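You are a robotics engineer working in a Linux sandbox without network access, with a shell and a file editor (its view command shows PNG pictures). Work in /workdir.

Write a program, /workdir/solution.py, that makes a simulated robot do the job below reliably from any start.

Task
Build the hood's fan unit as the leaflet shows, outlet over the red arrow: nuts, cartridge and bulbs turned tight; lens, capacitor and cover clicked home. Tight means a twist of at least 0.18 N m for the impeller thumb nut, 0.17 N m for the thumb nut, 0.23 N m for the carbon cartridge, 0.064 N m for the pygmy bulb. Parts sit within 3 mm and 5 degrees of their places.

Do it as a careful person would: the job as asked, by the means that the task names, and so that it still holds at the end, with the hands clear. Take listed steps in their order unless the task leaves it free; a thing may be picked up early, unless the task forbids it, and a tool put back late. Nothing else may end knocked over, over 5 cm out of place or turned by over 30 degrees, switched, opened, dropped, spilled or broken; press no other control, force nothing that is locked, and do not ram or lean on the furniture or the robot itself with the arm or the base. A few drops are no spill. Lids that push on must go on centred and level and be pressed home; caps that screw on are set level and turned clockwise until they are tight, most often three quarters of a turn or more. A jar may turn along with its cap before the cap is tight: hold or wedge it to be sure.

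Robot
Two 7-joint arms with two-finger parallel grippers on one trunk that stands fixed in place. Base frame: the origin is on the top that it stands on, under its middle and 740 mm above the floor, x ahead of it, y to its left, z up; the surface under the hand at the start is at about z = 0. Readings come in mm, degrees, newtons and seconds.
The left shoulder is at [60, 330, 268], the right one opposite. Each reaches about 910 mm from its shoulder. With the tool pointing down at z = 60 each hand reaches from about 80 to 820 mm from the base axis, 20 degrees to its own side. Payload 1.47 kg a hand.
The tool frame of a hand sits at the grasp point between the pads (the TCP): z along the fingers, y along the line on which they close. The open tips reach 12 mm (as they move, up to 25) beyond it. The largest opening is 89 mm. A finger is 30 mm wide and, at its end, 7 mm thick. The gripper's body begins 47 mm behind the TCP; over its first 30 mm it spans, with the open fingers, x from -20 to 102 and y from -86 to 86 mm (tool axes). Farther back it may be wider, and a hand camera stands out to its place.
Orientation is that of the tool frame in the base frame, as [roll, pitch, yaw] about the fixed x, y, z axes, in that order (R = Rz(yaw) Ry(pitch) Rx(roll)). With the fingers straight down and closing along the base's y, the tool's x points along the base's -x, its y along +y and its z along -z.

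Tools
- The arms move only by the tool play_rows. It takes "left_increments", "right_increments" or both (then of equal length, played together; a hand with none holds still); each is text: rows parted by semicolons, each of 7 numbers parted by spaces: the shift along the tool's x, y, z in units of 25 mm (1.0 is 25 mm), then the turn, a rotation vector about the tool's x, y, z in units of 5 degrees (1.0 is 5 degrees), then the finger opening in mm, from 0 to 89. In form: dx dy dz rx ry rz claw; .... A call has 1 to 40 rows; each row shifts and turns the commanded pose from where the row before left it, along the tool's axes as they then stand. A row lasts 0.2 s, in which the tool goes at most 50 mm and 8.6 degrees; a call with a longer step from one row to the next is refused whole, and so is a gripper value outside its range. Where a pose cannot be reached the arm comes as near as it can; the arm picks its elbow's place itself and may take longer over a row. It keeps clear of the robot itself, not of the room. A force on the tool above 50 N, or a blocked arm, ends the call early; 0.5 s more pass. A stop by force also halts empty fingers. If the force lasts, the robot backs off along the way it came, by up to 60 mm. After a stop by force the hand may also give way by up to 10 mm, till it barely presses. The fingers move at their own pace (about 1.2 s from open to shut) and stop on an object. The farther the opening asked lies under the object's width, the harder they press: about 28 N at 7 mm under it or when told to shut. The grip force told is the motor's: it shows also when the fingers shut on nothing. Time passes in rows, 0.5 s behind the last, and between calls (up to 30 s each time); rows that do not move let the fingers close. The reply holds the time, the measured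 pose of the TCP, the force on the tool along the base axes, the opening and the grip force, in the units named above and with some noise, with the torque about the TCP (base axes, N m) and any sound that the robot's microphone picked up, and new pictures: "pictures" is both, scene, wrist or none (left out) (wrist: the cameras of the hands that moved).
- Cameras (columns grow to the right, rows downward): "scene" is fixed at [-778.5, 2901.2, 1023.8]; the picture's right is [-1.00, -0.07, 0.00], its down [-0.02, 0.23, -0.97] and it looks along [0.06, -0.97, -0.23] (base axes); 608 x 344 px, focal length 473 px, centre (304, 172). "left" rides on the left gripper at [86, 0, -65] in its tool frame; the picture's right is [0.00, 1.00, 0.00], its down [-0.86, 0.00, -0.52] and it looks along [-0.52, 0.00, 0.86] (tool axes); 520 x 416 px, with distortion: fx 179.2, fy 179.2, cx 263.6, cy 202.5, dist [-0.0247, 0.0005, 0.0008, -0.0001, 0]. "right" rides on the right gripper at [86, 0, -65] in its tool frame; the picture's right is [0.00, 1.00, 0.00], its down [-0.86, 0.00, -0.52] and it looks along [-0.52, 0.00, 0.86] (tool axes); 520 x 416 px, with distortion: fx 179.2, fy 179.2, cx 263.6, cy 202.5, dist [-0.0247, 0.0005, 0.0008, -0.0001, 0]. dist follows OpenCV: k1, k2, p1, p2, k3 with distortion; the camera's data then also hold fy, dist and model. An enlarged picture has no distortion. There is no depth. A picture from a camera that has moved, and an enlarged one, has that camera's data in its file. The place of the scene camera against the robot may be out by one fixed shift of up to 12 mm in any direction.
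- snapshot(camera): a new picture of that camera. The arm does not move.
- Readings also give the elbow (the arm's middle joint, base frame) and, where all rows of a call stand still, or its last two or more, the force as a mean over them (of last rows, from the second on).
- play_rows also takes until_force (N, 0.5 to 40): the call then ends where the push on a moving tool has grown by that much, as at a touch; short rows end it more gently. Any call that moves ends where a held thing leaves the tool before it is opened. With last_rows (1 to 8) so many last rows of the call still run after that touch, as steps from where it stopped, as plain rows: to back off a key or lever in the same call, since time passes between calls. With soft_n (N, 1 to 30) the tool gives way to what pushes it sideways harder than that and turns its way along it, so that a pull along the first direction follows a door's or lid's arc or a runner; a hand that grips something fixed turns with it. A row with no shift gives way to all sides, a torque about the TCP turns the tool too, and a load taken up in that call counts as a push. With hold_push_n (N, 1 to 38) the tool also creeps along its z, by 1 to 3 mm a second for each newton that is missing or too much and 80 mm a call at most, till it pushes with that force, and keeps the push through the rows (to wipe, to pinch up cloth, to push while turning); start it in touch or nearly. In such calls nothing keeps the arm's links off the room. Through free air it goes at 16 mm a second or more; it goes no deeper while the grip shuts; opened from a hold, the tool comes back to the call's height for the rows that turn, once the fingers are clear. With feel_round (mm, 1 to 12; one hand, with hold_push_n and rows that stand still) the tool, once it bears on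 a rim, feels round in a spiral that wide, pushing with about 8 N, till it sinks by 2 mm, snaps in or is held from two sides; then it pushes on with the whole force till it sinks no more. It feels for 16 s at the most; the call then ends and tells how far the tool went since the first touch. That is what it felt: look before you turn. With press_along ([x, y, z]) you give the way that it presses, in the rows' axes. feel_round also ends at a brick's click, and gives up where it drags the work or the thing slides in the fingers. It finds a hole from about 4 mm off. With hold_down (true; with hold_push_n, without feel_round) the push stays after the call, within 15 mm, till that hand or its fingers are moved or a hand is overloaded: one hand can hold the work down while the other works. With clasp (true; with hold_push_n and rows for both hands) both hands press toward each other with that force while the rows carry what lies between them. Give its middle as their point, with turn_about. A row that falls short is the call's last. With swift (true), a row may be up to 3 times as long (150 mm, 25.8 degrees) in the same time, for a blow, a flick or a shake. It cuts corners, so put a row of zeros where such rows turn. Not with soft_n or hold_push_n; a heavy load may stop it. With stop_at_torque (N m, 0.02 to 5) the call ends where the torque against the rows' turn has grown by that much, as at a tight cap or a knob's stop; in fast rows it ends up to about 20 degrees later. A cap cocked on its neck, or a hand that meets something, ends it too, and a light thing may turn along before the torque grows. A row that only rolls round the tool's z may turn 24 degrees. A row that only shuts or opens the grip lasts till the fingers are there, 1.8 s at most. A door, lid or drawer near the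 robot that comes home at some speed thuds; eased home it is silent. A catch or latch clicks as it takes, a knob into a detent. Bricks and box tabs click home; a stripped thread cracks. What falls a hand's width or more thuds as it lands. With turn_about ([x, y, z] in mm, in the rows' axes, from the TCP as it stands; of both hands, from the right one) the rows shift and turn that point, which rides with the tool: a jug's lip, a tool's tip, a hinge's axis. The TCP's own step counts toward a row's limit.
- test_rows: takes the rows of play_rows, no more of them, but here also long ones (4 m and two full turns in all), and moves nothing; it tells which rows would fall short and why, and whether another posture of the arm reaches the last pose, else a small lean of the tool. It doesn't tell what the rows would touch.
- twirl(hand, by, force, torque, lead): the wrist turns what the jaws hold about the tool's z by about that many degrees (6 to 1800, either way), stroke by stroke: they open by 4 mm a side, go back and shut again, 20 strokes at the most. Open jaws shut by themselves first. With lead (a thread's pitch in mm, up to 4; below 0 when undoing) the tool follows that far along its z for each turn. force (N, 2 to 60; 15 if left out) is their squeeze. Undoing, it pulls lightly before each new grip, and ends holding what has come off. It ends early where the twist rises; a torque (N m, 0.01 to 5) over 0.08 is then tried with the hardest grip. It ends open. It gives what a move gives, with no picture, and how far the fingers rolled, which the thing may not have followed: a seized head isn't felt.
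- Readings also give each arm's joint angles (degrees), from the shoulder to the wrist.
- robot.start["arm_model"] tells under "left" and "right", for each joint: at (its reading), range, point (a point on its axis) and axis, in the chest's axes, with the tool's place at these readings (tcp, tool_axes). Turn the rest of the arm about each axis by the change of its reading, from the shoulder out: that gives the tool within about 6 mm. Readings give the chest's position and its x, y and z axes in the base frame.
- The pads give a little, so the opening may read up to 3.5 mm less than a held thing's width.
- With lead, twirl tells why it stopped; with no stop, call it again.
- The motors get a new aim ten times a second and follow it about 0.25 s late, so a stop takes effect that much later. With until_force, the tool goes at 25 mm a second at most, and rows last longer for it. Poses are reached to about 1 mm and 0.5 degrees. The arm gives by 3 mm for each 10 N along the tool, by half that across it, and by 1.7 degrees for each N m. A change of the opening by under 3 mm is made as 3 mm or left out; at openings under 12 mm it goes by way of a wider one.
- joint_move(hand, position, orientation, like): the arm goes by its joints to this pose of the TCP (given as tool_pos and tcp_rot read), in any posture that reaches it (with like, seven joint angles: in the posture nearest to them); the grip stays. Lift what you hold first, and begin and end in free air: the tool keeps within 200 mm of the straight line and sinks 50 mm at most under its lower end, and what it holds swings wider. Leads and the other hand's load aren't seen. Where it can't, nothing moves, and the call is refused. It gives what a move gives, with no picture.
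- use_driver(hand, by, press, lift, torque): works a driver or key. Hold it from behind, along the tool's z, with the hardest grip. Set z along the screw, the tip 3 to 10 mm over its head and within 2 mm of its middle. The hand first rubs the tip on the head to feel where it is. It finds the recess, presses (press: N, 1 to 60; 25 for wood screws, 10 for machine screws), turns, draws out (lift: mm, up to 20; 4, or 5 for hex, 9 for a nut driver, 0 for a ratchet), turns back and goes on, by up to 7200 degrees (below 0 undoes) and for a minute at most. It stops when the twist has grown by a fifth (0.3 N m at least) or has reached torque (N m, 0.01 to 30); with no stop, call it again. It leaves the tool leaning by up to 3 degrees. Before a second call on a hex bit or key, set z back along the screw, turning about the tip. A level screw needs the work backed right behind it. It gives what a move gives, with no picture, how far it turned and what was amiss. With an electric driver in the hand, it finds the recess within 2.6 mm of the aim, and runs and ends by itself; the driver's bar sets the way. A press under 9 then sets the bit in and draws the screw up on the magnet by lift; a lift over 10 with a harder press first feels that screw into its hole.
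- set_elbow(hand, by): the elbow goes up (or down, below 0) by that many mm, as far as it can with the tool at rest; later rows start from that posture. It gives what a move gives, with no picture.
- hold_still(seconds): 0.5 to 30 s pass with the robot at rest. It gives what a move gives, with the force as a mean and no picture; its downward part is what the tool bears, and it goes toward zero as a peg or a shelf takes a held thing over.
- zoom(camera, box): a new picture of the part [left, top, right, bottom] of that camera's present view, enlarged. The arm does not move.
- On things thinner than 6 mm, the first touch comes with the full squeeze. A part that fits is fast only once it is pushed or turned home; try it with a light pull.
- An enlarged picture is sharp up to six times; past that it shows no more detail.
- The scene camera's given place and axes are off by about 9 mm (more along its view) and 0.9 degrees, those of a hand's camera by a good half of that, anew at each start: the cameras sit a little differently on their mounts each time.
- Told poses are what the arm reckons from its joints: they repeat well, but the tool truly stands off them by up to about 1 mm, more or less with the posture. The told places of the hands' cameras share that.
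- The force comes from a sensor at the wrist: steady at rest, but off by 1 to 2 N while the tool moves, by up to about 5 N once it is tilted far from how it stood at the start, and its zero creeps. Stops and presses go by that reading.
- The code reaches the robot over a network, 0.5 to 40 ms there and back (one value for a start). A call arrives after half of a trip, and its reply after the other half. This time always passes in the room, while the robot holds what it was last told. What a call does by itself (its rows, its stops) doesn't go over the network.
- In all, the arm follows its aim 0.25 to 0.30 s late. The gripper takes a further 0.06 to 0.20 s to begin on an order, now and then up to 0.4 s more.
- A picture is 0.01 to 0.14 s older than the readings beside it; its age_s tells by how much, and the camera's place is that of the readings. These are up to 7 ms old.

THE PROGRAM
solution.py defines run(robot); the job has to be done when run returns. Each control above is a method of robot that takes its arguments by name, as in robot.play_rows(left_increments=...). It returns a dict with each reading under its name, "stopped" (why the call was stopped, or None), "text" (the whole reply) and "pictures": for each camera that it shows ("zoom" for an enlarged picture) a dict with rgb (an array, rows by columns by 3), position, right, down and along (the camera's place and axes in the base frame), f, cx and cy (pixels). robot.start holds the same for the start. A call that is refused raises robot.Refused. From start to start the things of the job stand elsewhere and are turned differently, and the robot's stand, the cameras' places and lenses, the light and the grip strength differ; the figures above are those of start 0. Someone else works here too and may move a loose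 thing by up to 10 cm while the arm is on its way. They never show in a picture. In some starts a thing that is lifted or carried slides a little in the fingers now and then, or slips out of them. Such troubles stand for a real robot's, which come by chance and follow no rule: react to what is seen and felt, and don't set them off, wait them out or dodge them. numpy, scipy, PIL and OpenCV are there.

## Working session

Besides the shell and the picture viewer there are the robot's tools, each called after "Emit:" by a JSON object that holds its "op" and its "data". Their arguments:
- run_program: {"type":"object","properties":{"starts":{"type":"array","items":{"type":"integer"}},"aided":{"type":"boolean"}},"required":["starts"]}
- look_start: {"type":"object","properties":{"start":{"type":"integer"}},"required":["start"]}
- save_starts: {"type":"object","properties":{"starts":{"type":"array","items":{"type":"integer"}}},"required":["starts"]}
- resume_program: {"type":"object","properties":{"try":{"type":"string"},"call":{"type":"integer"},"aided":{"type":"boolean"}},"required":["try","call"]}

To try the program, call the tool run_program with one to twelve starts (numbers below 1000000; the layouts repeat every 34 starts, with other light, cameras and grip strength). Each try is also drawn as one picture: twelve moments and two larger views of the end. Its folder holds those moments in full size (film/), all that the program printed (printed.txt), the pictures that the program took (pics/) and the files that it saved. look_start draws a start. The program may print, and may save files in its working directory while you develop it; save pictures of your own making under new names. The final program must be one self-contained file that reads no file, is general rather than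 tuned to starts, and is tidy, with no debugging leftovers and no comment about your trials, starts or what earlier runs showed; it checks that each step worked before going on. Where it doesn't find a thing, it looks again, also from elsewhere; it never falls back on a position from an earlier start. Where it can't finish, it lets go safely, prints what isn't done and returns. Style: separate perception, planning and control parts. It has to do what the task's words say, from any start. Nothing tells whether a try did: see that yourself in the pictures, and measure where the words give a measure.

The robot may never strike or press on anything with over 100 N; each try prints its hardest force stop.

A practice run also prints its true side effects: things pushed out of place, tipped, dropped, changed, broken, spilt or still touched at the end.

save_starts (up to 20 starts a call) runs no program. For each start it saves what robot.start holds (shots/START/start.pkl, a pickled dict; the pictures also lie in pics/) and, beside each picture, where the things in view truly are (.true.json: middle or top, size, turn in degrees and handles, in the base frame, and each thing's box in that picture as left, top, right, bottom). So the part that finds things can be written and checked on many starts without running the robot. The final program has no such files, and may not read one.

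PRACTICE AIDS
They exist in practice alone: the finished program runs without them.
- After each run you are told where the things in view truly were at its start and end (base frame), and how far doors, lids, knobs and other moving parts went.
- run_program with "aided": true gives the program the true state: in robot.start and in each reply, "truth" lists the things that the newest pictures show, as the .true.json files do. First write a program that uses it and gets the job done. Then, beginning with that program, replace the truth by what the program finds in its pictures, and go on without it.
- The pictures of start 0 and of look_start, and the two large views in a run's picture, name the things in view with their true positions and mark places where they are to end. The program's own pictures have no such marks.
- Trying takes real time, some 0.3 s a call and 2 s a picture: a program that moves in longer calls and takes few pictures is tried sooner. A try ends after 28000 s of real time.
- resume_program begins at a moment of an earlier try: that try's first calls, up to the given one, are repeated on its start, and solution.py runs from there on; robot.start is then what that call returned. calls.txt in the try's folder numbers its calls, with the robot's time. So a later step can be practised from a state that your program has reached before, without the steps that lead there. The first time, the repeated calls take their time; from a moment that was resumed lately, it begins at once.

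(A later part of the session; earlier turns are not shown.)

Emit:
{"op": "run_program", "data": {"starts": [340,363,367,372,341,342,343,344,345,346,347,348]}}

```text
start 340: the program ran to its end; ended at 1832 s after 1221 calls; force stops 0; side effects: none; picture: runs/051_start340/film.png
truly, at the start (base frame, mm): fan plate middle [321.0, 269.0, 60.0], turned 1.0 degrees; rubber grommet middle [245.0, 531.0, 5.0], turned 72.0 degrees; rubber grommet middle [222.0, 667.0, 5.0], turned -94.0 degrees; rubber grommet middle [376.0, 815.0, 5.0], turned -57.0 degrees; fan motor middle [322.0, 507.0, 30.0], turned 9.0 degrees; impeller middle [127.0, 575.0, 18.0], turned -86.0 degrees; fan housing middle [524.0, 665.0, 45.0], turned -110.0 degrees; fan guard middle [304.0, 10.0, 11.0], turned -90.0 degrees; impeller thumb nut middle [258.0, 585.0, 14.0], turned -91.0 degrees; thumb nut middle [272.0, -199.0, 9.0], turned 161.0 degrees; carbon cartridge middle [467.0, 43.0, 20.0], turned -88.0 degrees; pygmy bulb middle [538.0, 344.0, 33.0], turned -100.0 degrees; pygmy bulb middle [427.0, 454.0, 13.0], turned 0.0 degrees; lamp lens middle [483.0, -139.0, 25.0], turned -114.0 degrees; capacitor middle [629.0, 2.0, 12.0], turned 85.0 degrees; terminal cover middle [527.0, 212.0, 11.0], turned 155.0 degrees
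truly, at the end (base frame, mm): fan plate middle [330.0, 255.0, 60.0], turned -3.0 degrees; rubber grommet middle [289.0, 322.0, 17.0], turned 5.0 degrees; rubber grommet middle [254.0, 269.0, 17.0], turned -164.0 degrees; rubber grommet middle [317.0, 265.0, 17.0], turned 58.0 degrees; fan motor middle [287.0, 294.0, 51.0], turned -4.0 degrees; impeller middle [286.0, 286.0, 78.0], turned 166.0 degrees; fan housing middle [287.0, 291.0, 57.0], turned -4.0 degrees; fan guard middle [287.0, 284.0, 113.0], turned -3.0 degrees; impeller thumb nut middle [286.0, 285.0, 82.0], turned 180.0 degrees; thumb nut middle [375.0, 280.0, 115.0], turned -19.0 degrees; carbon cartridge middle [287.0, 284.0, 126.0], turned 86.0 degrees; pygmy bulb middle [441.0, 242.0, 51.0], turned -63.0 degrees; pygmy bulb middle [445.0, 312.0, 51.0], turned -114.0 degrees; lamp lens middle [443.0, 277.0, 50.0], turned 177.0 degrees; capacitor middle [355.0, 163.0, 38.0], turned -46.0 degrees; terminal cover middle [235.0, 170.0, 23.0], turned -3.0 degrees
357 housing: the housing isn't where it was
416 guard: the right arm did not get through: stopped in row 7 (right hand): the held thing left the tool; the commanded pose is now t
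500 thumb nut 1: the right arm did not get through: stopped in row 21 (right hand): the held thing left the tool; the commanded pose i
739 thumb nut 2: the left arm did not get through: stopped in row 20 (left hand): the held thing left the tool; the commanded pose is 
1207 The fan unit is built.

start 363: the program ran to its end; ended at 1501 s after 1009 calls; force stops 0; side effects: none; picture: runs/051_start363/film.png
truly, at the start (base frame, mm): fan plate middle [293.0, 244.0, 60.0], turned -87.0 degrees; rubber grommet middle [344.0, 505.0, 5.0], turned 29.0 degrees; rubber grommet middle [219.0, 482.0, 5.0], turned 168.0 degrees; fan motor middle [76.0, 450.0, 30.0], turned 166.0 degrees; impeller middle [200.0, 659.0, 18.0], turned 96.0 degrees; fan housing middle [489.0, 550.0, 45.0], turned 107.0 degrees; fan guard middle [167.0, -38.0, 11.0], turned -175.0 degrees; impeller thumb nut middle [320.0, 700.0, 14.0], turned -112.0 degrees; thumb nut middle [536.0, -152.0, 9.0], turned -46.0 degrees; thumb nut middle [339.0, 7.0, 9.0], turned -174.0 degrees; carbon cartridge middle [429.0, -35.0, 20.0], turned -90.0 degrees; pygmy bulb middle [472.0, 384.0, 33.0], turned -94.0 degrees; pygmy bulb middle [472.0, 256.0, 13.0], turned -21.0 degrees; lamp lens middle [419.0, -145.0, 38.0], turned -90.0 degrees; capacitor middle [472.0, 128.0, 12.0], turned 100.0 degrees; terminal cover middle [466.0, 199.0, 11.0], turned -95.0 degrees
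truly, at the end (base frame, mm): fan plate middle [297.0, 259.0, 60.0], turned -87.0 degrees; rubber grommet middle [359.0, 308.0, 17.0], turned -41.0 degrees; rubber grommet middle [302.0, 336.0, 17.0], turned 77.0 degrees; impeller middle [322.0, 305.0, 78.0], turned 23.0 degrees; fan housing middle [328.0, 305.0, 57.0], turned -87.0 degrees; fan guard middle [321.0, 307.0, 113.0], turned 93.0 degrees; impeller thumb nut middle [322.0, 306.0, 82.0], turned 115.0 degrees; thumb nut middle [328.0, 217.0, 115.0], turned -6.0 degrees; thumb nut middle [317.0, 395.0, 115.0], turned -152.0 degrees; carbon cartridge middle [321.0, 307.0, 126.0], turned 3.0 degrees; pygmy bulb middle [366.0, 151.0, 51.0], turned -42.0 degrees; pygmy bulb middle [297.0, 147.0, 51.0], turned 129.0 degrees; lamp lens middle [332.0, 149.0, 50.0], turned -87.0 degrees; capacitor middle [209.0, 224.0, 38.0], turned -100.0 degrees; terminal cover middle [202.0, 344.0, 23.0], turned -86.0 degrees
758 cover: the left arm did not get through: stopped in row 2 (left hand): the held thing left the tool; the commanded pose is now the
820 cover: the right arm found no way down
851 cover: the right arm found no way down
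998 The fan unit is built.

start 367: the program ran to its end; ended at 1244 s after 824 calls; force stops 0; side effects: none; picture: runs/051_start367/film.png
truly, at the start (base frame, mm): fan plate middle [337.0, 396.0, 60.0], turned -87.0 degrees; rubber grommet middle [130.0, 607.0, 5.0], turned -46.0 degrees; rubber grommet middle [316.0, 911.0, 5.0], turned -73.0 degrees; rubber grommet middle [116.0, 550.0, 5.0], turned 104.0 degrees; fan motor middle [282.0, 621.0, 30.0], turned -63.0 degrees; impeller middle [161.0, 763.0, 18.0], turned -82.0 degrees; fan housing middle [453.0, 736.0, 45.0], turned -93.0 degrees; fan guard middle [213.0, 73.0, 11.0], turned -168.0 degrees; impeller thumb nut middle [307.0, 753.0, 14.0], turned -83.0 degrees; thumb nut middle [164.0, 220.0, 9.0], turned 159.0 degrees; thumb nut middle [138.0, -91.0, 9.0], turned 23.0 degrees; carbon cartridge middle [438.0, 100.0, 20.0], turned 127.0 degrees; pygmy bulb middle [516.0, 522.0, 33.0], turned -81.0 degrees; pygmy bulb middle [596.0, 643.0, 13.0], turned 14.0 degrees; lamp lens middle [443.0, -49.0, 25.0], turned 97.0 degrees; capacitor middle [521.0, 277.0, 12.0], turned 68.0 degrees
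truly, at the end (base frame, mm): fan plate middle [336.0, 395.0, 60.0], turned -88.0 degrees; rubber grommet middle [342.0, 473.0, 17.0], turned -39.0 degrees; rubber grommet middle [345.0, 409.0, 17.0], turned 49.0 degrees; rubber grommet middle [399.0, 443.0, 17.0], turned 173.0 degrees; fan motor middle [371.0, 442.0, 51.0], turned -89.0 degrees; impeller middle [362.0, 442.0, 78.0], turned 122.0 degrees; fan housing middle [368.0, 441.0, 57.0], turned -88.0 degrees; fan guard middle [363.0, 441.0, 113.0], turned -88.0 degrees; impeller thumb nut middle [362.0, 442.0, 82.0], turned -167.0 degrees; thumb nut middle [358.0, 530.0, 115.0], turned 179.0 degrees; thumb nut middle [366.0, 353.0, 115.0], turned -160.0 degrees; carbon cartridge middle [363.0, 441.0, 126.0], turned 3.0 degrees; pygmy bulb middle [334.0, 283.0, 51.0], turned 48.0 degrees; pygmy bulb middle [404.0, 286.0, 51.0], turned 133.0 degrees; lamp lens middle [369.0, 285.0, 50.0], turned 93.0 degrees; capacitor middle [247.0, 362.0, 38.0], turned -104.0 degrees
822 The fan unit is built.

start 372: the program ran to its end; ended at 1666 s after 1055 calls; force stops 0; side effects: none; picture: runs/051_start372/film.png
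truly, at the start (base frame, mm): fan plate middle [280.0, -232.0, 60.0], turned -1.0 degrees; rubber grommet middle [232.0, 291.0, 5.0], turned -180.0 degrees; rubber grommet middle [541.0, -11.0, 5.0], turned 67.0 degrees; rubber grommet middle [469.0, -105.0, 5.0], turned 148.0 degrees; fan motor middle [333.0, -20.0, 30.0], turned -123.0 degrees; impeller middle [257.0, 154.0, 18.0], turned -73.0 degrees; fan housing middle [534.0, 192.0, 45.0], turned 21.0 degrees; fan guard middle [503.0, -625.0, 11.0], turned 10.0 degrees; impeller thumb nut middle [302.0, 311.0, 14.0], turned -172.0 degrees; thumb nut middle [280.0, -467.0, 9.0], turned -149.0 degrees; thumb nut middle [333.0, -522.0, 9.0], turned 111.0 degrees; carbon cartridge middle [482.0, -443.0, 20.0], turned -85.0 degrees; pygmy bulb middle [499.0, -320.0, 13.0], turned -6.0 degrees; pygmy bulb middle [447.0, 3.0, 13.0], turned -8.0 degrees; lamp lens middle [86.0, -504.0, 25.0], turned -62.0 degrees; capacitor middle [202.0, -407.0, 12.0], turned 175.0 degrees
truly, at the end (base frame, mm): fan plate middle [294.0, -247.0, 60.0], turned -2.0 degrees; rubber grommet middle [281.0, -236.0, 17.0], turned -65.0 degrees; rubber grommet middle [219.0, -234.0, 17.0], turned -8.0 degrees; rubber grommet middle [252.0, -181.0, 17.0], turned -41.0 degrees; fan motor middle [242.0, -221.0, 51.0], turned 117.0 degrees; impeller middle [251.0, -217.0, 78.0], turned 102.0 degrees; fan housing middle [251.0, -211.0, 57.0], turned -2.0 degrees; fan guard middle [251.0, -217.0, 113.0], turned -2.0 degrees; impeller thumb nut middle [250.0, -217.0, 82.0], turned 6.0 degrees; thumb nut middle [161.0, -213.0, 115.0], turned -101.0 degrees; thumb nut middle [339.0, -220.0, 115.0], turned 52.0 degrees; carbon cartridge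 middle [251.0, -217.0, 126.0], turned 88.0 degrees; pygmy bulb middle [406.0, -258.0, 51.0], turned -136.0 degrees; pygmy bulb middle [408.0, -188.0, 51.0], turned -92.0 degrees; lamp lens middle [407.0, -223.0, 50.0], turned 178.0 degrees; capacitor middle [320.0, -338.0, 38.0], turned 7.0 degrees
209 motor: the motor isn't where it was
637 cartridge: the right arm did not get through: stopped in row 4 (right hand): the held thing left the tool; the commanded pose is n
894 cover: the left arm found no way down
1041 The fan unit is built.

start 341: the program ran to its end; ended at 1589 s after 1087 calls; force stops 0; side effects: none; picture: runs/051_start341/film.png
truly, at the start (base frame, mm): fan plate middle [337.0, -220.0, 60.0], turned -91.0 degrees; rubber grommet middle [285.0, 229.0, 5.0], turned 49.0 degrees; rubber grommet middle [191.0, -14.0, 5.0], turned 149.0 degrees; rubber grommet middle [274.0, 281.0, 5.0], turned -23.0 degrees; fan motor middle [328.0, -8.0, 30.0], turned -89.0 degrees; impeller middle [287.0, 136.0, 18.0], turned -83.0 degrees; fan housing middle [474.0, 75.0, 45.0], turned -90.0 degrees; fan guard middle [302.0, -493.0, 11.0], turned -91.0 degrees; impeller thumb nut middle [98.0, 10.0, 14.0], turned -136.0 degrees; thumb nut middle [69.0, -501.0, 9.0], turned 49.0 degrees; thumb nut middle [299.0, -684.0, 9.0], turned -148.0 degrees; carbon cartridge middle [474.0, -468.0, 20.0], turned -163.0 degrees; pygmy bulb middle [524.0, -197.0, 13.0], turned 13.0 degrees; pygmy bulb middle [606.0, 30.0, 13.0], turned 12.0 degrees; lamp lens middle [657.0, -587.0, 25.0], turned -143.0 degrees; capacitor middle [516.0, -349.0, 12.0], turned 64.0 degrees
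truly, at the end (base frame, mm): fan plate middle [336.0, -220.0, 60.0], turned -91.0 degrees; rubber grommet middle [348.0, -144.0, 17.0], turned 6.0 degrees; rubber grommet middle [402.0, -176.0, 17.0], turned -87.0 degrees; rubber grommet middle [346.0, -206.0, 17.0], turned 147.0 degrees; fan motor middle [360.0, -184.0, 51.0], turned 148.0 degrees; impeller middle [365.0, -176.0, 78.0], turned 97.0 degrees; fan housing middle [372.0, -175.0, 57.0], turned -91.0 degrees; fan guard middle [365.0, -177.0, 113.0], turned -91.0 degrees; impeller thumb nut middle [365.0, -176.0, 82.0], turned 122.0 degrees; thumb nut middle [366.0, -87.0, 115.0], turned -14.0 degrees; thumb nut middle [363.0, -265.0, 115.0], turned 32.0 degrees; carbon cartridge middle [365.0, -177.0, 126.0], turned 0.0 degrees; pygmy bulb middle [327.0, -332.0, 51.0], turned 144.0 degrees; pygmy bulb middle [397.0, -333.0, 51.0], turned 72.0 degrees; lamp lens middle [362.0, -333.0, 50.0], turned 88.0 degrees; capacitor middle [246.0, -249.0, 38.0], turned 133.0 degrees
210 impeller: the right arm did not get through: stopped in row 9 (right hand): the held thing left the tool; the commanded pose is no
503 thumb nut 2: the right arm did not get through: stopped in row 8 (right hand): the held thing left the tool; the commanded pose is
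562 thumb nut 2: the right arm found no way
565 thumb nut 2: the right arm found no way
568 thumb nut 2: the right arm found no way
571 thumb nut 2: the right arm found no way
574 thumb nut 2: the right arm found no way
577 thumb nut 2: the right arm found no way
583 thumb nut 2: the right arm found no way
589 thumb nut 2: the right arm found no way
1055 The fan unit is built.

start 342: the program ran to its end; ended at 1294 s after 865 calls; force stops 0; side effects: none; picture: runs/051_start342/film.png
truly, at the start (base frame, mm): fan plate middle [344.0, -210.0, 60.0], turned -90.0 degrees; rubber grommet middle [165.0, -243.0, 5.0], turned -74.0 degrees; rubber grommet middle [347.0, 279.0, 5.0], turned -169.0 degrees; fan motor middle [289.0, 4.0, 30.0], turned -101.0 degrees; impeller middle [293.0, 135.0, 18.0], turned -3.0 degrees; fan housing middle [555.0, 113.0, 45.0], turned 172.0 degrees; fan guard middle [207.0, -456.0, 11.0], turned 0.0 degrees; impeller thumb nut middle [176.0, 246.0, 14.0], turned 28.0 degrees; thumb nut middle [352.0, -527.0, 9.0], turned -20.0 degrees; thumb nut middle [361.0, -605.0, 9.0], turned 79.0 degrees; carbon cartridge middle [449.0, -463.0, 20.0], turned -92.0 degrees; pygmy bulb middle [392.0, 18.0, 13.0], turned -9.0 degrees; pygmy bulb middle [506.0, -26.0, 13.0], turned -2.0 degrees; lamp lens middle [651.0, -561.0, 25.0], turned 138.0 degrees; capacitor middle [520.0, -361.0, 12.0], turned -147.0 degrees; terminal cover middle [516.0, -235.0, 11.0], turned 81.0 degrees
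truly, at the end (base frame, mm): fan plate middle [342.0, -211.0, 60.0], turned -89.0 degrees; rubber grommet middle [406.0, -165.0, 17.0], turned -103.0 degrees; rubber grommet middle [351.0, -197.0, 17.0], turned 77.0 degrees; fan motor middle [365.0, -157.0, 51.0], turned 29.0 degrees; impeller middle [369.0, -165.0, 78.0], turned -38.0 degrees; fan housing middle [376.0, -166.0, 57.0], turned -89.0 degrees; fan guard middle [370.0, -165.0, 113.0], turned 91.0 degrees; impeller thumb nut middle [369.0, -165.0, 82.0], turned -149.0 degrees; thumb nut middle [368.0, -76.0, 115.0], turned -96.0 degrees; thumb nut middle [370.0, -254.0, 115.0], turned -127.0 degrees; carbon cartridge middle [370.0, -165.0, 126.0], turned -179.0 degrees; pygmy bulb middle [336.0, -323.0, 51.0], turned 132.0 degrees; pygmy bulb middle [406.0, -322.0, 51.0], turned 152.0 degrees; lamp lens middle [371.0, -322.0, 50.0], turned -90.0 degrees; capacitor middle [252.0, -242.0, 38.0], turned 128.0 degrees; terminal cover middle [250.0, -122.0, 23.0], turned -90.0 degrees
634 bulb 2: the fingers were stopped above the bulb
858 The fan unit is built.

start 343: the program ran to its end; ended at 2711 s after 1543 calls; force stops 1, the hardest at 50 N; side effects: none; picture: runs/051_start343/film.png
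truly, at the start (base frame, mm): fan plate middle [344.0, 290.0, 60.0], turned -90.0 degrees; rubber grommet middle [360.0, 803.0, 5.0], turned -62.0 degrees; rubber grommet middle [296.0, 499.0, 5.0], turned -144.0 degrees; rubber grommet middle [287.0, 768.0, 5.0], turned -133.0 degrees; fan motor middle [39.0, 461.0, 30.0], turned 103.0 degrees; impeller middle [115.0, 688.0, 18.0], turned -175.0 degrees; fan housing middle [542.0, 702.0, 45.0], turned -6.0 degrees; fan guard middle [252.0, -22.0, 11.0], turned -155.0 degrees; impeller thumb nut middle [370.0, 484.0, 14.0], turned 132.0 degrees; thumb nut middle [181.0, -199.0, 9.0], turned -79.0 degrees; thumb nut middle [412.0, -94.0, 9.0], turned -117.0 degrees; carbon cartridge middle [461.0, 59.0, 20.0], turned -87.0 degrees; pygmy bulb middle [309.0, 596.0, 13.0], turned 115.0 degrees; pygmy bulb middle [519.0, 412.0, 33.0], turned -82.0 degrees; lamp lens middle [591.0, -84.0, 25.0], turned 85.0 degrees; capacitor middle [503.0, 181.0, 12.0], turned 15.0 degrees
truly, at the end (base frame, mm): fan plate middle [343.0, 290.0, 60.0], turned -90.0 degrees; rubber grommet middle [353.0, 304.0, 17.0], turned -153.0 degrees; rubber grommet middle [406.0, 335.0, 17.0], turned -131.0 degrees; rubber grommet middle [353.0, 366.0, 17.0], turned -109.0 degrees; fan motor middle [-54.0, 554.0, 36.0], turned -27.0 degrees; impeller middle [115.0, 688.0, 18.0], turned -175.0 degrees; fan housing middle [542.0, 702.0, 45.0], turned -6.0 degrees; fan guard middle [252.0, -22.0, 11.0], turned -155.0 degrees; impeller thumb nut middle [370.0, 484.0, 14.0], turned 132.0 degrees; thumb nut middle [412.0, -94.0, 9.0], turned -117.0 degrees; carbon cartridge middle [461.0, 59.0, 20.0], turned -87.0 degrees; pygmy bulb middle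 [309.0, 596.0, 13.0], turned 115.0 degrees; lamp lens middle [591.0, -84.0, 25.0], turned 85.0 degrees; capacitor middle [503.0, 181.0, 12.0], turned 15.0 degrees; terminal cover middle [521.0, 270.0, 11.0], turned -88.0 degrees
178 motor: the left arm did not get through: stopped in row 5 (left hand): the held thing left the tool; the commanded pose is now the
310 motor: the motor wasn't found
438 motor: the motor wasn't found
565 motor: the motor wasn't found
698 motor: the motor wasn't found
795 motor: the motor wasn't found
914 motor: the motor wasn't found
1023 motor: the motor wasn't found
1143 motor: the motor wasn't found
1293 motor: the motor wasn't found
1424 motor: the motor wasn't found
1522 motor: the motor wasn't found
1522 Giving up: the motor couldn't be fitted
1523 Not done: motor, impeller, impeller nut, housing, guard, thumb nut 1, thumb nut 2, cartridge, bulb 1, bulb 2, cover, capacitor, le

start 344: the program ran to its end; ended at 1212 s after 789 calls; force stops 0; side effects: none; picture: runs/051_start344/film.png
truly, at the start (base frame, mm): fan plate middle [350.0, -123.0, 60.0], turned -91.0 degrees; rubber grommet middle [211.0, 298.0, 5.0], turned 63.0 degrees; rubber grommet middle [406.0, 66.0, 5.0], turned -173.0 degrees; rubber grommet middle [391.0, 115.0, 5.0], turned 105.0 degrees; fan motor middle [57.0, 215.0, 30.0], turned 88.0 degrees; impeller middle [171.0, 131.0, 18.0], turned 86.0 degrees; fan housing middle [548.0, 312.0, 45.0], turned 131.0 degrees; fan guard middle [248.0, -417.0, 11.0], turned -113.0 degrees; impeller thumb nut middle [225.0, 246.0, 14.0], turned 142.0 degrees; thumb nut middle [97.0, -91.0, 9.0], turned 52.0 degrees; thumb nut middle [302.0, -602.0, 9.0], turned 46.0 degrees; carbon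 cartridge middle [484.0, -355.0, 20.0], turned -90.0 degrees; pygmy bulb middle [528.0, 48.0, 33.0], turned -88.0 degrees; pygmy bulb middle [530.0, -8.0, 33.0], turned -88.0 degrees; lamp lens middle [518.0, -520.0, 25.0], turned -141.0 degrees; capacitor middle [517.0, -238.0, 12.0], turned -100.0 degrees
truly, at the end (base frame, mm): fan plate middle [350.0, -124.0, 60.0], turned -91.0 degrees; rubber grommet middle [360.0, -110.0, 17.0], turned -102.0 degrees; rubber grommet middle [415.0, -79.0, 17.0], turned 79.0 degrees; rubber grommet middle [361.0, -47.0, 17.0], turned 135.0 degrees; impeller middle [379.0, -79.0, 78.0], turned 95.0 degrees; fan housing middle [386.0, -80.0, 57.0], turned -91.0 degrees; fan guard middle [379.0, -80.0, 113.0], turned 89.0 degrees; impeller thumb nut middle [379.0, -79.0, 82.0], turned 22.0 degrees; thumb nut middle [380.0, 10.0, 115.0], turned -163.0 degrees; thumb nut middle [378.0, -168.0, 115.0], turned 92.0 degrees; carbon cartridge middle [379.0, -80.0, 126.0], turned 179.0 degrees; pygmy bulb middle [412.0, -236.0, 51.0], turned 74.0 degrees; pygmy bulb middle [342.0, -236.0, 51.0], turned -121.0 degrees; lamp lens middle [377.0, -236.0, 50.0], turned 89.0 degrees; capacitor middle [260.0, -153.0, 38.0], turned 134.0 degrees; terminal cover middle [261.0, -33.0, 23.0], turned 89.0 degrees
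787 The fan unit is built.

start 345: the program ran to its end; ended at 1506 s after 963 calls; force stops 0; side effects: none; picture: runs/051_start345/film.png
truly, at the start (base frame, mm): fan plate middle [328.0, -5.0, 60.0], turned -93.0 degrees; rubber grommet middle [163.0, -115.0, 5.0], turned -120.0 degrees; rubber grommet middle [112.0, 90.0, 5.0], turned 89.0 degrees; rubber grommet middle [217.0, 209.0, 5.0], turned -172.0 degrees; fan motor middle [323.0, 215.0, 30.0], turned -90.0 degrees; impeller middle [253.0, 376.0, 18.0], turned -77.0 degrees; fan housing middle [512.0, 418.0, 45.0], turned 7.0 degrees; fan guard middle [287.0, -313.0, 11.0], turned -99.0 degrees; impeller thumb nut middle [137.0, 154.0, 14.0], turned 7.0 degrees; thumb nut middle [151.0, -446.0, 9.0], turned 66.0 degrees; thumb nut middle [441.0, -509.0, 9.0], turned -5.0 degrees; carbon cartridge middle [479.0, -274.0, 20.0], turned -167.0 degrees; pygmy bulb middle [508.0, 266.0, 13.0], turned -137.0 degrees; pygmy bulb middle [516.0, 108.0, 33.0], turned -89.0 degrees; lamp lens middle [502.0, -392.0, 38.0], turned -92.0 degrees; capacitor middle [521.0, -107.0, 12.0], turned 49.0 degrees
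truly, at the end (base frame, mm): fan plate middle [327.0, -5.0, 60.0], turned -93.0 degrees; rubber grommet middle [337.0, 8.0, 17.0], turned -178.0 degrees; rubber grommet middle [341.0, 71.0, 17.0], turned -8.0 degrees; rubber grommet middle [394.0, 36.0, 17.0], turned 70.0 degrees; fan motor middle [352.0, 31.0, 51.0], turned 146.0 degrees; impeller middle [357.0, 39.0, 78.0], turned 54.0 degrees; fan housing middle [363.0, 37.0, 57.0], turned -93.0 degrees; fan guard middle [358.0, 38.0, 113.0], turned -93.0 degrees; impeller thumb nut middle [357.0, 38.0, 82.0], turned 141.0 degrees; thumb nut middle [362.0, 127.0, 115.0], turned 98.0 degrees; thumb nut middle [353.0, -50.0, 115.0], turned 101.0 degrees; carbon cartridge middle [358.0, 38.0, 126.0], turned -3.0 degrees; pygmy bulb middle [384.0, -120.0, 51.0], turned 167.0 degrees; pygmy bulb middle [314.0, -116.0, 51.0], turned 57.0 degrees; lamp lens middle [349.0, -118.0, 50.0], turned -93.0 degrees; capacitor middle [236.0, -30.0, 38.0], turned -148.0 degrees
160 grommet 3: the left arm did not get through: stopped in row 7 (left hand): the held thing left the tool; the commanded pose is now
230 grommet 3: the left arm did not get through: stopped in row 17 (left hand): the held thing left the tool; the commanded pose is no
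962 The fan unit is built.

start 346: the program ran to its end; ended at 1335 s after 886 calls; force stops 0; side effects: none; picture: runs/051_start346/film.png
truly, at the start (base frame, mm): fan plate middle [344.0, -110.0, 60.0], turned -90.0 degrees; rubber grommet middle [170.0, 33.0, 5.0], turned -51.0 degrees; rubber grommet middle [287.0, 185.0, 5.0], turned 42.0 degrees; rubber grommet middle [187.0, -238.0, 5.0], turned -112.0 degrees; fan motor middle [73.0, 108.0, 30.0], turned -84.0 degrees; impeller middle [261.0, 357.0, 18.0], turned 124.0 degrees; fan housing middle [481.0, 213.0, 45.0], turned -175.0 degrees; fan guard middle [284.0, -417.0, 11.0], turned -87.0 degrees; impeller thumb nut middle [415.0, 392.0, 14.0], turned 53.0 degrees; thumb nut middle [118.0, -515.0, 9.0], turned 20.0 degrees; thumb nut middle [156.0, -339.0, 9.0], turned -21.0 degrees; carbon cartridge middle [462.0, -386.0, 20.0], turned -92.0 degrees; pygmy bulb middle [308.0, 81.0, 13.0], turned 129.0 degrees; pygmy bulb middle [529.0, -29.0, 33.0], turned -93.0 degrees; lamp lens middle [486.0, -569.0, 25.0], turned -78.0 degrees; capacitor middle [533.0, -232.0, 12.0], turned -39.0 degrees
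truly, at the end (base frame, mm): fan plate middle [344.0, -110.0, 60.0], turned -90.0 degrees; rubber grommet middle [353.0, -34.0, 17.0], turned -5.0 degrees; impeller middle [372.0, -66.0, 78.0], turned 128.0 degrees; fan housing middle [379.0, -66.0, 57.0], turned -90.0 degrees; fan guard middle [373.0, -65.0, 113.0], turned 90.0 degrees; impeller thumb nut middle [372.0, -65.0, 82.0], turned -153.0 degrees; thumb nut middle [372.0, -154.0, 115.0], turned 89.0 degrees; thumb nut middle [372.0, 24.0, 115.0], turned -10.0 degrees; carbon cartridge middle [373.0, -65.0, 126.0], turned 180.0 degrees; pygmy bulb middle [407.0, -222.0, 51.0], turned 168.0 degrees; pygmy bulb middle [337.0, -222.0, 51.0], turned 135.0 degrees; lamp lens middle [372.0, -222.0, 50.0], turned -89.0 degrees; capacitor middle [254.0, -140.0, 38.0], turned -176.0 degrees; terminal cover middle [254.0, -20.0, 23.0], turned -90.0 degrees
882 The fan unit is built.

start 347: the program ran to its end; ended at 1306 s after 841 calls; force stops 0; side effects: none; picture: runs/051_start347/film.png
truly, at the start (base frame, mm): fan plate middle [339.0, -117.0, 60.0], turned -89.0 degrees; rubber grommet middle [265.0, 105.0, 5.0], turned -70.0 degrees; rubber grommet middle [348.0, 193.0, 5.0], turned -121.0 degrees; rubber grommet middle [263.0, 153.0, 5.0], turned -160.0 degrees; fan motor middle [112.0, 151.0, 30.0], turned -13.0 degrees; impeller middle [234.0, 332.0, 18.0], turned -84.0 degrees; fan housing middle [464.0, 155.0, 45.0], turned -91.0 degrees; fan guard middle [259.0, -392.0, 11.0], turned -176.0 degrees; impeller thumb nut middle [441.0, 384.0, 14.0], turned 29.0 degrees; thumb nut middle [230.0, -550.0, 9.0], turned -117.0 degrees; carbon cartridge middle [483.0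, -353.0, 20.0], turned -91.0 degrees; pygmy bulb middle [533.0, 12.0, 33.0], turned -98.0 degrees; pygmy bulb middle [525.0, -43.0, 33.0], turned -98.0 degrees; lamp lens middle [483.0, -496.0, 25.0], turned 65.0 degrees; capacitor middle [527.0, -230.0, 12.0], turned -78.0 degrees; terminal cover middle [527.0, -127.0, 11.0], turned 115.0 degrees
truly, at the end (base frame, mm): fan plate middle [338.0, -118.0, 60.0], turned -90.0 degrees; rubber grommet middle [402.0, -73.0, 17.0], turned -128.0 degrees; rubber grommet middle [348.0, -105.0, 17.0], turned 26.0 degrees; rubber grommet middle [347.0, -41.0, 17.0], turned -113.0 degrees; impeller middle [365.0, -73.0, 78.0], turned -155.0 degrees; fan housing middle [373.0, -74.0, 57.0], turned -89.0 degrees; fan guard middle [365.0, -73.0, 113.0], turned 91.0 degrees; impeller thumb nut middle [366.0, -73.0, 82.0], turned 135.0 degrees; thumb nut middle [366.0, -162.0, 115.0], turned 128.0 degrees; thumb nut middle [365.0, 16.0, 115.0], turned 175.0 degrees; carbon cartridge middle [365.0, -73.0, 126.0], turned 180.0 degrees; pygmy bulb middle [402.0, -230.0, 51.0], turned -135.0 degrees; pygmy bulb middle [332.0, -230.0, 51.0], turned -29.0 degrees; lamp lens middle [367.0, -230.0, 50.0], turned -89.0 degrees; capacitor middle [248.0, -149.0, 38.0], turned 135.0 degrees; terminal cover middle [247.0, -29.0, 23.0], turned 91.0 degrees
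102 grommet 1: the right arm did not get through: stopped in row 17 (right hand): the held thing left the tool; the commanded pose is 
838 The fan unit is built.

start 348: the program ran to its end; ended at 1241 s after 848 calls; force stops 0; side effects: none; picture: runs/051_start348/film.png
truly, at the start (base frame, mm): fan plate middle [305.0, -125.0, 60.0], turned -83.0 degrees; rubber grommet middle [248.0, 89.0, 5.0], turned -14.0 degrees; rubber grommet middle [363.0, 80.0, 5.0], turned -54.0 degrees; fan motor middle [441.0, 364.0, 30.0], turned -63.0 degrees; impeller middle [263.0, 235.0, 18.0], turned -92.0 degrees; fan housing middle [506.0, 189.0, 45.0], turned -92.0 degrees; fan guard middle [264.0, -459.0, 11.0], turned 6.0 degrees; impeller thumb nut middle [149.0, 254.0, 14.0], turned -148.0 degrees; thumb nut middle [366.0, -600.0, 9.0], turned -13.0 degrees; thumb nut middle [523.0, -572.0, 9.0], turned -23.0 degrees; carbon cartridge middle [456.0, -382.0, 20.0], turned 8.0 degrees; pygmy bulb middle [307.0, 91.0, 13.0], turned 83.0 degrees; pygmy bulb middle [163.0, 95.0, 13.0], turned 94.0 degrees; lamp lens middle [503.0, -492.0, 38.0], turned -88.0 degrees; capacitor middle [496.0, -209.0, 12.0], turned -174.0 degrees; terminal cover middle [508.0, -124.0, 11.0], turned -79.0 degrees
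truly, at the end (base frame, mm): fan plate middle [305.0, -125.0, 60.0], turned -83.0 degrees; rubber grommet middle [306.0, -48.0, 17.0], turned -56.0 degrees; rubber grommet middle [364.0, -73.0, 17.0], turned 56.0 degrees; fan motor middle [324.0, -86.0, 51.0], turned 155.0 degrees; impeller middle [328.0, -78.0, 78.0], turned -90.0 degrees; fan housing middle [335.0, -77.0, 57.0], turned -83.0 degrees; fan guard middle [329.0, -77.0, 113.0], turned -84.0 degrees; impeller thumb nut middle [328.0, -77.0, 82.0], turned -24.0 degrees; thumb nut middle [338.0, -166.0, 115.0], turned -9.0 degrees; carbon cartridge middle [329.0, -77.0, 126.0], turned -173.0 degrees; pygmy bulb middle [380.0, -229.0, 51.0], turned -167.0 degrees; pygmy bulb middle [311.0, -237.0, 51.0], turned -6.0 degrees; lamp lens middle [346.0, -233.0, 50.0], turned -83.0 degrees; capacitor middle [219.0, -165.0, 38.0], turned -101.0 degrees; terminal cover middle [205.0, -46.0, 23.0], turned -83.0 degrees
516 cartridge: the cartridge isn't where it was
845 The fan unit is built.
```

```bash
cd /workdir && grep -v "swing 1" runs/051_start343/log.txt | awk -F'[][ ]' '$2>=160 && $2<=312' | cut -c1-200 | head -70; grep -n "STOPPED" runs/051_start343/log.txt | grep -v sank | cut -c1-200
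```

```text
[162 205] on guide 0 [ 0.23 -0.14  0.09] [0. 0. 0.] 0.953 43
[162 205] fitted grommet 3 True True [ 0.23 -0.14  0.09]
[162 205] #### SAVED before motor real 351 cpu 37 mem 362
[162 205] == motor left 26 4.716 4.034 True
[163 205] test_rows (row 19: the arm would meet the robot's body; short by 4.0 mm and 1.0 degrees; another posture of the arm reaches the last pose)
[163 205] no glide False
[165 208] swing 2
[170 216] confirm motor [0.87 0.06] 0.703 370 0.095
[172 218] confirm motor [-0.23 -0.78] 0.675 369 0.058
[174 223] gripped [-0.15  0.97  0.44] 52.8 52.2 24.5 [ 0.8 -0.3  0. ]
[175 223] confirm motor [0.43 0.18] 0.691 301 0.015
[178 227] HEARD ['heard: thud']
[178 227] STOPPED stopped in row 5 (left hand): the held thing left the tool; the commanded pose is now the measured one
[178 227] !!!! motor: the left arm did not get through: stopped in row 5 (left hand): the held thing left the tool; the commanded pose is now the measured one
[180 228] no glide True
[195 237] plate match [1.69 0.33] 0.977 3596
[214 263] leads []
[214 263] sighted []
[214 263] sighted []
[214 263] sighted []
[256 318] leads []
[256 318] confirm impeller [0.01 0.04] 0.975 726 0.011
[256 318] confirm housing [0.13 0.09] 0.914 2281 0.2
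[256 318] confirm cartridge [ 0.08 -0.06] 0.84 1040 0.009
[256 318] confirm guard [-0.08 -0.1 ] 0.875 1064 0.0
[256 318] confirm leaflet [1.38 0.03] 0.74 393 None
[256 318] confirm cover [ 0.05 -0.11] 0.95 596 0.012
[256 318] confirm lens [ 0.27 -0.11] 0.884 2705 0.028
[256 318] confirm burner crown [ 0.33 -0.18] 0.77 439 0.284
[256 318] confirm bulb holder [-0.   -0.02] 0.884 774 0.052
[256 318] confirm capacitor [ 0.12 -0.24] 0.82 383 0.003
[256 318] confirm impeller nut [0.22 0.08] 0.976 297 0.038
[256 318] confirm thumb nut [0.29 0.13] 0.873 315 0.081
[256 318] confirm thumb nut [0.03 0.01] 0.957 329 0.137
[256 318] confirm bulb [-0.01  0.02] 0.96 150 0.004
[256 318] confirm bulb [-0.03  0.08] 0.824 290 0.074
[256 318] sighted []
[256 318] sighted []
[256 318] sighted []
[290 376] leads [(0.33, [399.0, 161.0, 50.0], 0, 11), (0.3, [260.0, 199.0, 42.0], 0, 10)]
[291 411] no glide True
[301 424] examined 3 0.269 [409.13 189.55  59.93] 90.0 0
[301 424] examined anew 0.273 [407.48 189.48  59.93] 90.0 0
[310 441] examined 3 0.206 [277.45 214.62  50.  ] 0.0 0
[310 441] examined anew 0.216 [276.94 213.22  50.  ] 0.0 0
[310 441] confirm impeller [-0.37 -0.06] 0.957 582 0.022
[310 441] confirm housing [-0.03 -0.27] 0.911 1197 0.206
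[310 441] confirm cartridge [ 0.16 -1.09] 0.755 894 0.031
[310 441] confirm guard [-0.23  0.92] 0.833 1120 0.0
[310 441] confirm leaflet [0.86 4.85] 0.829 544 0.008
[310 441] confirm cover [-0.1 -0.5] 0.677 626 0.034
[310 441] confirm lens [0.11 1.68] 0.846 2867 0.005
[310 441] confirm burner crown [-0.13  0.39] 0.752 423 0.196
[310 441] confirm bulb holder [ 0.21 -0.25] 0.9 879 0.031
[310 441] confirm capacitor [ 0.53 -0.48] 0.837 374 0.023
[310 441] confirm impeller nut [-0.45 -0.35] 0.884 215 0.074
[310 441] confirm thumb nut [-0.13  0.44] 0.806 314 0.083
[310 441] confirm thumb nut [0.07 0.72] 1.0 218 0.074
[310 441] confirm bulb [ 0.1  -0.36] 0.912 193 0.0
[310 441] confirm bulb [-0.95 -0.83] 0.848 230 0.077
[310 441] sighted []
[310 441] sighted []
[310 441] sighted []
[310 441] !!!! motor: the motor wasn't found
[312 452] REFUSED joint_move was refused: it found no way there; nothing moved
[312 452] swing 2
28:[111 137] STOPPED stopped in row 3 (left hand): the force on the tool passed its limit at 50 N (the readings are from after the stop); the commanded pose is now the measured one
71:[178 227] STOPPED stopped in row 5 (left hand): the held thing left the tool; the commanded pose is now the measured one
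```

```bash
cd /workdir && awk -F'[][ ]' '$2>=545 && $2<=610' runs/051_start341/log.txt | cut -c1-150 | head -75
```

```text
[550 811] examined 3 0.926 [ 333.29 -538.33   12.45] 90.0 0
[550 811] confirm cartridge [-0.32  0.55] 0.935 1038 0.009
[550 811] confirm capacitor [-0.28  0.17] 0.929 438 0.0
[550 811] confirm thumb nut [-0.16 -0.34] 0.932 279 0.232
[550 811] sighted []
[550 811] sighted []
[550 811] sighted []
[550 811] == thumb nut 2 right 8 17.394 14.159 True
[553 824] confirm thumb nut [ 1.29 -0.27] 0.954 109 0.06
[555 828] confirm thumb nut [1.14 0.14] 0.814 97 0.23
[557 831] gripped [-0.81  0.55 -0.34] 24.4 25 21.5 [-1.1 -1.3 -0.7]
[558 831] confirm thumb nut [ 0.72 -0.32] 0.937 63 0.08
[560 833] test_rows (row 20: joint 6, 7 at its end (1 is at the shoulder); short by 13.0 mm and 18.0 degrees; another posture of the arm reaches the l
[560 833] no glide False
[562 836] swing 1
[562 836] REFUSED joint_move was refused: it found no way there; nothing moved
[562 836] swing 2
[562 836] REFUSED joint_move was refused: it found no way there; nothing moved
[562 836] swing 2
[562 836] REFUSED joint_move was refused: it found no way there; nothing moved
[562 836] !!!! thumb nut 2: the right arm found no way
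[565 838] test_rows (row 22: joint 6, 7 at its end (1 is at the shoulder); short by 12.0 mm and 8.0 degrees; another posture of the arm reaches the la
[565 838] no glide False
[565 838] swing 1
[565 838] REFUSED joint_move was refused: it found no way there; nothing moved
[565 838] swing 2
[565 838] REFUSED joint_move was refused: it found no way there; nothing moved
[565 838] swing 2
[565 838] REFUSED joint_move was refused: it found no way there; nothing moved
[565 838] !!!! thumb nut 2: the right arm found no way
[568 840] test_rows (row 19: joint 1, 6 at its end (1 is at the shoulder); short by 4.0 mm and 1.0 degrees; another posture of the arm reaches the las
[568 840] no glide False
[568 840] swing 1
[568 840] REFUSED joint_move was refused: it found no way there; nothing moved
[568 840] swing 2
[568 840] REFUSED joint_move was refused: it found no way there; nothing moved
[568 840] swing 2
[568 840] REFUSED joint_move was refused: it found no way there; nothing moved
[568 840] !!!! thumb nut 2: the right arm found no way
[571 842] test_rows (row 24: joint 6, 7 at its end (1 is at the shoulder); short by 16.0 mm and 10.0 degrees; another posture of the arm reaches the l
[571 842] no glide False
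[571 842] swing 1
[571 842] REFUSED joint_move was refused: it found no way there; nothing moved
[571 842] swing 2
[571 842] REFUSED joint_move was refused: it found no way there; nothing moved
[571 842] swing 2
[571 842] REFUSED joint_move was refused: it found no way there; nothing moved
[571 842] !!!! thumb nut 2: the right arm found no way
[574 845] test_rows (row 25: joint 1, 6 at its end (1 is at the shoulder); short by 27.0 mm and 8.0 degrees; another posture of the arm reaches the la
[574 845] no glide False
[574 845] swing 1
[574 845] REFUSED joint_move was refused: it found no way there; nothing moved
[574 845] swing 2
[574 845] REFUSED joint_move was refused: it found no way there; nothing moved
[574 845] swing 2
[574 845] REFUSED joint_move was refused: it found no way there; nothing moved
[574 845] !!!! thumb nut 2: the right arm found no way
[577 847] test_rows (row 26: joint 6 at its end (1 is at the shoulder); short by 26.0 mm and 3.0 degrees; another posture of the arm reaches the last 
[577 847] no glide False
[577 847] swing 1
[577 847] REFUSED joint_move was refused: it found no way there; nothing moved
[577 847] swing 2
[577 847] REFUSED joint_move was refused: it found no way there; nothing moved
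[577 847] swing 2
[577 847] REFUSED joint_move was refused: it found no way there; nothing moved
[577 847] !!!! thumb nut 2: the right arm found no way
[578 847] test_rows (row 2: joint 5, 6 at its end (1 is at the shoulder); short by 31.0 mm and 0.0 degrees; another posture of the arm reaches the las
[579 847] test_rows (row 2: joint 5, 6 at its end (1 is at the shoulder); short by 31.0 mm and 0.0 degrees; another posture of the arm reaches the las
[580 847] test_rows (row 2: joint 5, 6 at its end (1 is at the shoulder); short by 33.0 mm and 0.0 degrees; another posture of the arm reaches the las
[581 847] test_rows (row 2: joint 6 at its end (1 is at the shoulder); short by 7.0 mm and 0.0 degrees; another posture of the arm reaches the last po
[583 849] test_rows (row 27: joint 6, 7 at its end (1 is at the shoulder); short by 12.0 mm and 12.0 degrees; another posture of the arm reaches the l
[583 849] no glide False
[583 849] swing 1
[583 849] REFUSED joint_move was refused: it found no way there; nothing moved
[583 849] swing 2
```

```bash
cd /workdir && awk -F'[][ ]' '$2>=583 && $2<=640' runs/051_start341/log.txt | grep -v "swing\|REFUSED" | cut -c1-150 | head -30; echo; awk -F'[][ ]' '$2>=98 && $2<=120' runs/051_start343/log.txt | cut -c1-170; ls runs/051_start343/*.pkl | head -20; for s in 363 372; do grep -B9 "no way down" runs/051_start$s/log.txt | cut -c1-170 | tail -10; grep slid runs/051_start$s/log.txt; done
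```

```text
[583 849] test_rows (row 27: joint 6, 7 at its end (1 is at the shoulder); short by 12.0 mm and 12.0 degrees; another posture of the arm reaches the l
[583 849] no glide False
[583 849] !!!! thumb nut 2: the right arm found no way
[584 849] test_rows (row 1: joint 5, 6 at its end (1 is at the shoulder); short by 29.0 mm and 0.0 degrees; another posture of the arm reaches the las
[585 849] test_rows (row 1: joint 5, 6 at its end (1 is at the shoulder); short by 28.0 mm and 0.0 degrees; another posture of the arm reaches the las
[586 849] test_rows (row 1: joint 5, 6 at its end (1 is at the shoulder); short by 26.0 mm and 0.0 degrees; another posture of the arm reaches the las
[587 849] test_rows (row 1: joint 5, 6 at its end (1 is at the shoulder); short by 16.0 mm and 0.0 degrees; another posture of the arm reaches the las
[589 851] test_rows (row 25: joint 1 at its end (1 is at the shoulder); short by 26.0 mm and 12.0 degrees; another posture of the arm reaches the last
[589 851] no glide False
[589 851] !!!! thumb nut 2: the right arm found no way
[590 851] test_rows (row 1: joint 5, 6 at its end (1 is at the shoulder); short by 29.0 mm and 0.0 degrees; another posture of the arm reaches the las
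[591 851] test_rows (row 1: joint 5, 6 at its end (1 is at the shoulder); short by 28.0 mm and 0.0 degrees; another posture of the arm reaches the las
[592 851] test_rows (row 1: joint 5, 6 at its end (1 is at the shoulder); short by 26.0 mm and 0.0 degrees; another posture of the arm reaches the las
[593 851] test_rows (row 1: joint 5, 6 at its end (1 is at the shoulder); short by 16.0 mm and 0.0 degrees; another posture of the arm reaches the las
[597 860] in hand [ 0.45 -0.14 -0.04] [0.31 2.3  0.  ] 0.867 60
[601 866] set down -1.998
[607 880] no glide True
[616 893] no glide True
[623 900] plate match [-0.59 -0.76] 0.892 3291

[99 117] confirm grommet [-0.26  0.13] 0.952 84 0.06
[101 121] gripped [ 0.43 -0.32 -0.6 ] 14.8 17.8 15.1 [ 0.1 -0.2  0.2]
[102 121] confirm grommet [0.68 1.3 ] 0.711 45 0.075
[106 127] in hand [-0.36  0.    0.63] [ 0.    0.99 -0.  ] 0.739 46
[107 127] plate [ 1.48 -1.2   0.03] [-0.    0.   -0.22] 0.885 1048
[110 130] pushed 3 [ 0.19  0.92 18.55] [-0.3  0.1  0.7]
[111 137] STOPPED stopped in row 3 (left hand): the force on the tool passed its limit at 50 N (the readings are from after the stop); the commanded pose is now the measu
[112 138] pushed 8 [-2.31  1.12 -2.25] [-0.2 -0.4  0.9]
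[116 140] on guide 0 [-1.34 -0.4   0.9 ] [0. 0. 0.] 0.924 66
[116 140] fitted grommet 1 True True [-1.34 -0.4   0.9 ]
[116 140] #### SAVED before grommet 2 real 237 cpu 32 mem 362
[116 140] == grommet 2 left 0 0.0 0.437 True
[119 147] confirm grommet [ 0.19 -0.72] 0.988 84 0.06
runs/051_start343/exam_1023.pkl
runs/051_start343/exam_1143.pkl
runs/051_start343/exam_1220.pkl
runs/051_start343/exam_1239.pkl
runs/051_start343/exam_1293.pkl
runs/051_start343/exam_1367.pkl
runs/051_start343/exam_1411.pkl
runs/051_start343/exam_1424.pkl
runs/051_start343/exam_301.pkl
runs/051_start343/exam_310.pkl
runs/051_start343/exam_388.pkl
runs/051_start343/exam_438.pkl
runs/051_start343/exam_551.pkl
runs/051_start343/exam_565.pkl
runs/051_start343/exam_641.pkl
runs/051_start343/exam_698.pkl
runs/051_start343/exam_865.pkl
runs/051_start343/exam_914.pkl
runs/051_start343/fall_1045.pkl
runs/051_start343/fall_1164.pkl
[837 1253] REFUSED joint_move was refused: it found no way there; nothing moved
[837 1253] swing 2
[845 1267] on guide 0 [-1.23  0.74  0.88] [-0. -0. -0.] 0.797 290
[845 1267] fitted cover False True [-1.23  0.74  0.88]
[846 1267] test_rows (row 8: the arm is stretched; short by 5.0 mm and 3.0 degrees; another posture of the arm reaches the last pose)
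[846 1267] no glide False
[848 1269] swing 2
[851 1276] test_rows (row 7: the arm would meet the other arm; short by 28.0 mm and 0.0 degrees; another posture of the arm reaches the last pose)
[851 1276] no glide False
[851 1276] !!!! cover: the right arm found no way down
[97 121] slid [ 4.03  9.95 -1.27] [10.87 40.57] [4.3 5.5 0.3] 42.3
[98 122] slid [ 5.13 13.45 -1.07] [10.87 40.57] [2.8 3.  0.2] 42.3
[99 124] slid [ 6.23 16.25 -0.97] [10.87 40.57] [4.1 3.2 0.2] 42.3
[884 1397] STOPPED stopped in row 3 (right hand): it sank and bears again, or is held from two sides; the commanded pose is now the measured one
[885 1398] pushed 8 [-0.92 -0.9   0.57] [-0.8  0.5  4.5]
[890 1405] swing 1
[891 1410] no glide True
[891 1410] swing 1
[891 1410] REFUSED joint_move was refused: it found no way there; nothing moved
[891 1410] swing 2
[894 1417] test_rows (row 6: the arm would meet the other arm; short by 39.0 mm and 0.0 degrees; another posture of the arm reaches the last pose)
[894 1417] no glide False
[894 1417] !!!! cover: the left arm found no way down
[100 126] slid [ 18.92 -16.37  -0.86] [ 29.44 -17.  ] [-14.6   6.4   1.6] 42.8
[101 128] slid [ 28.12 -19.17  -0.96] [ 29.44 -17.  ] [-14.6   2.7  -0.2] 43.2
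[101 128] slid [ 28.12 -19.17  -0.96] [ 29.44 -17.  ] [-14.6   2.7  -0.2] 43.2
```

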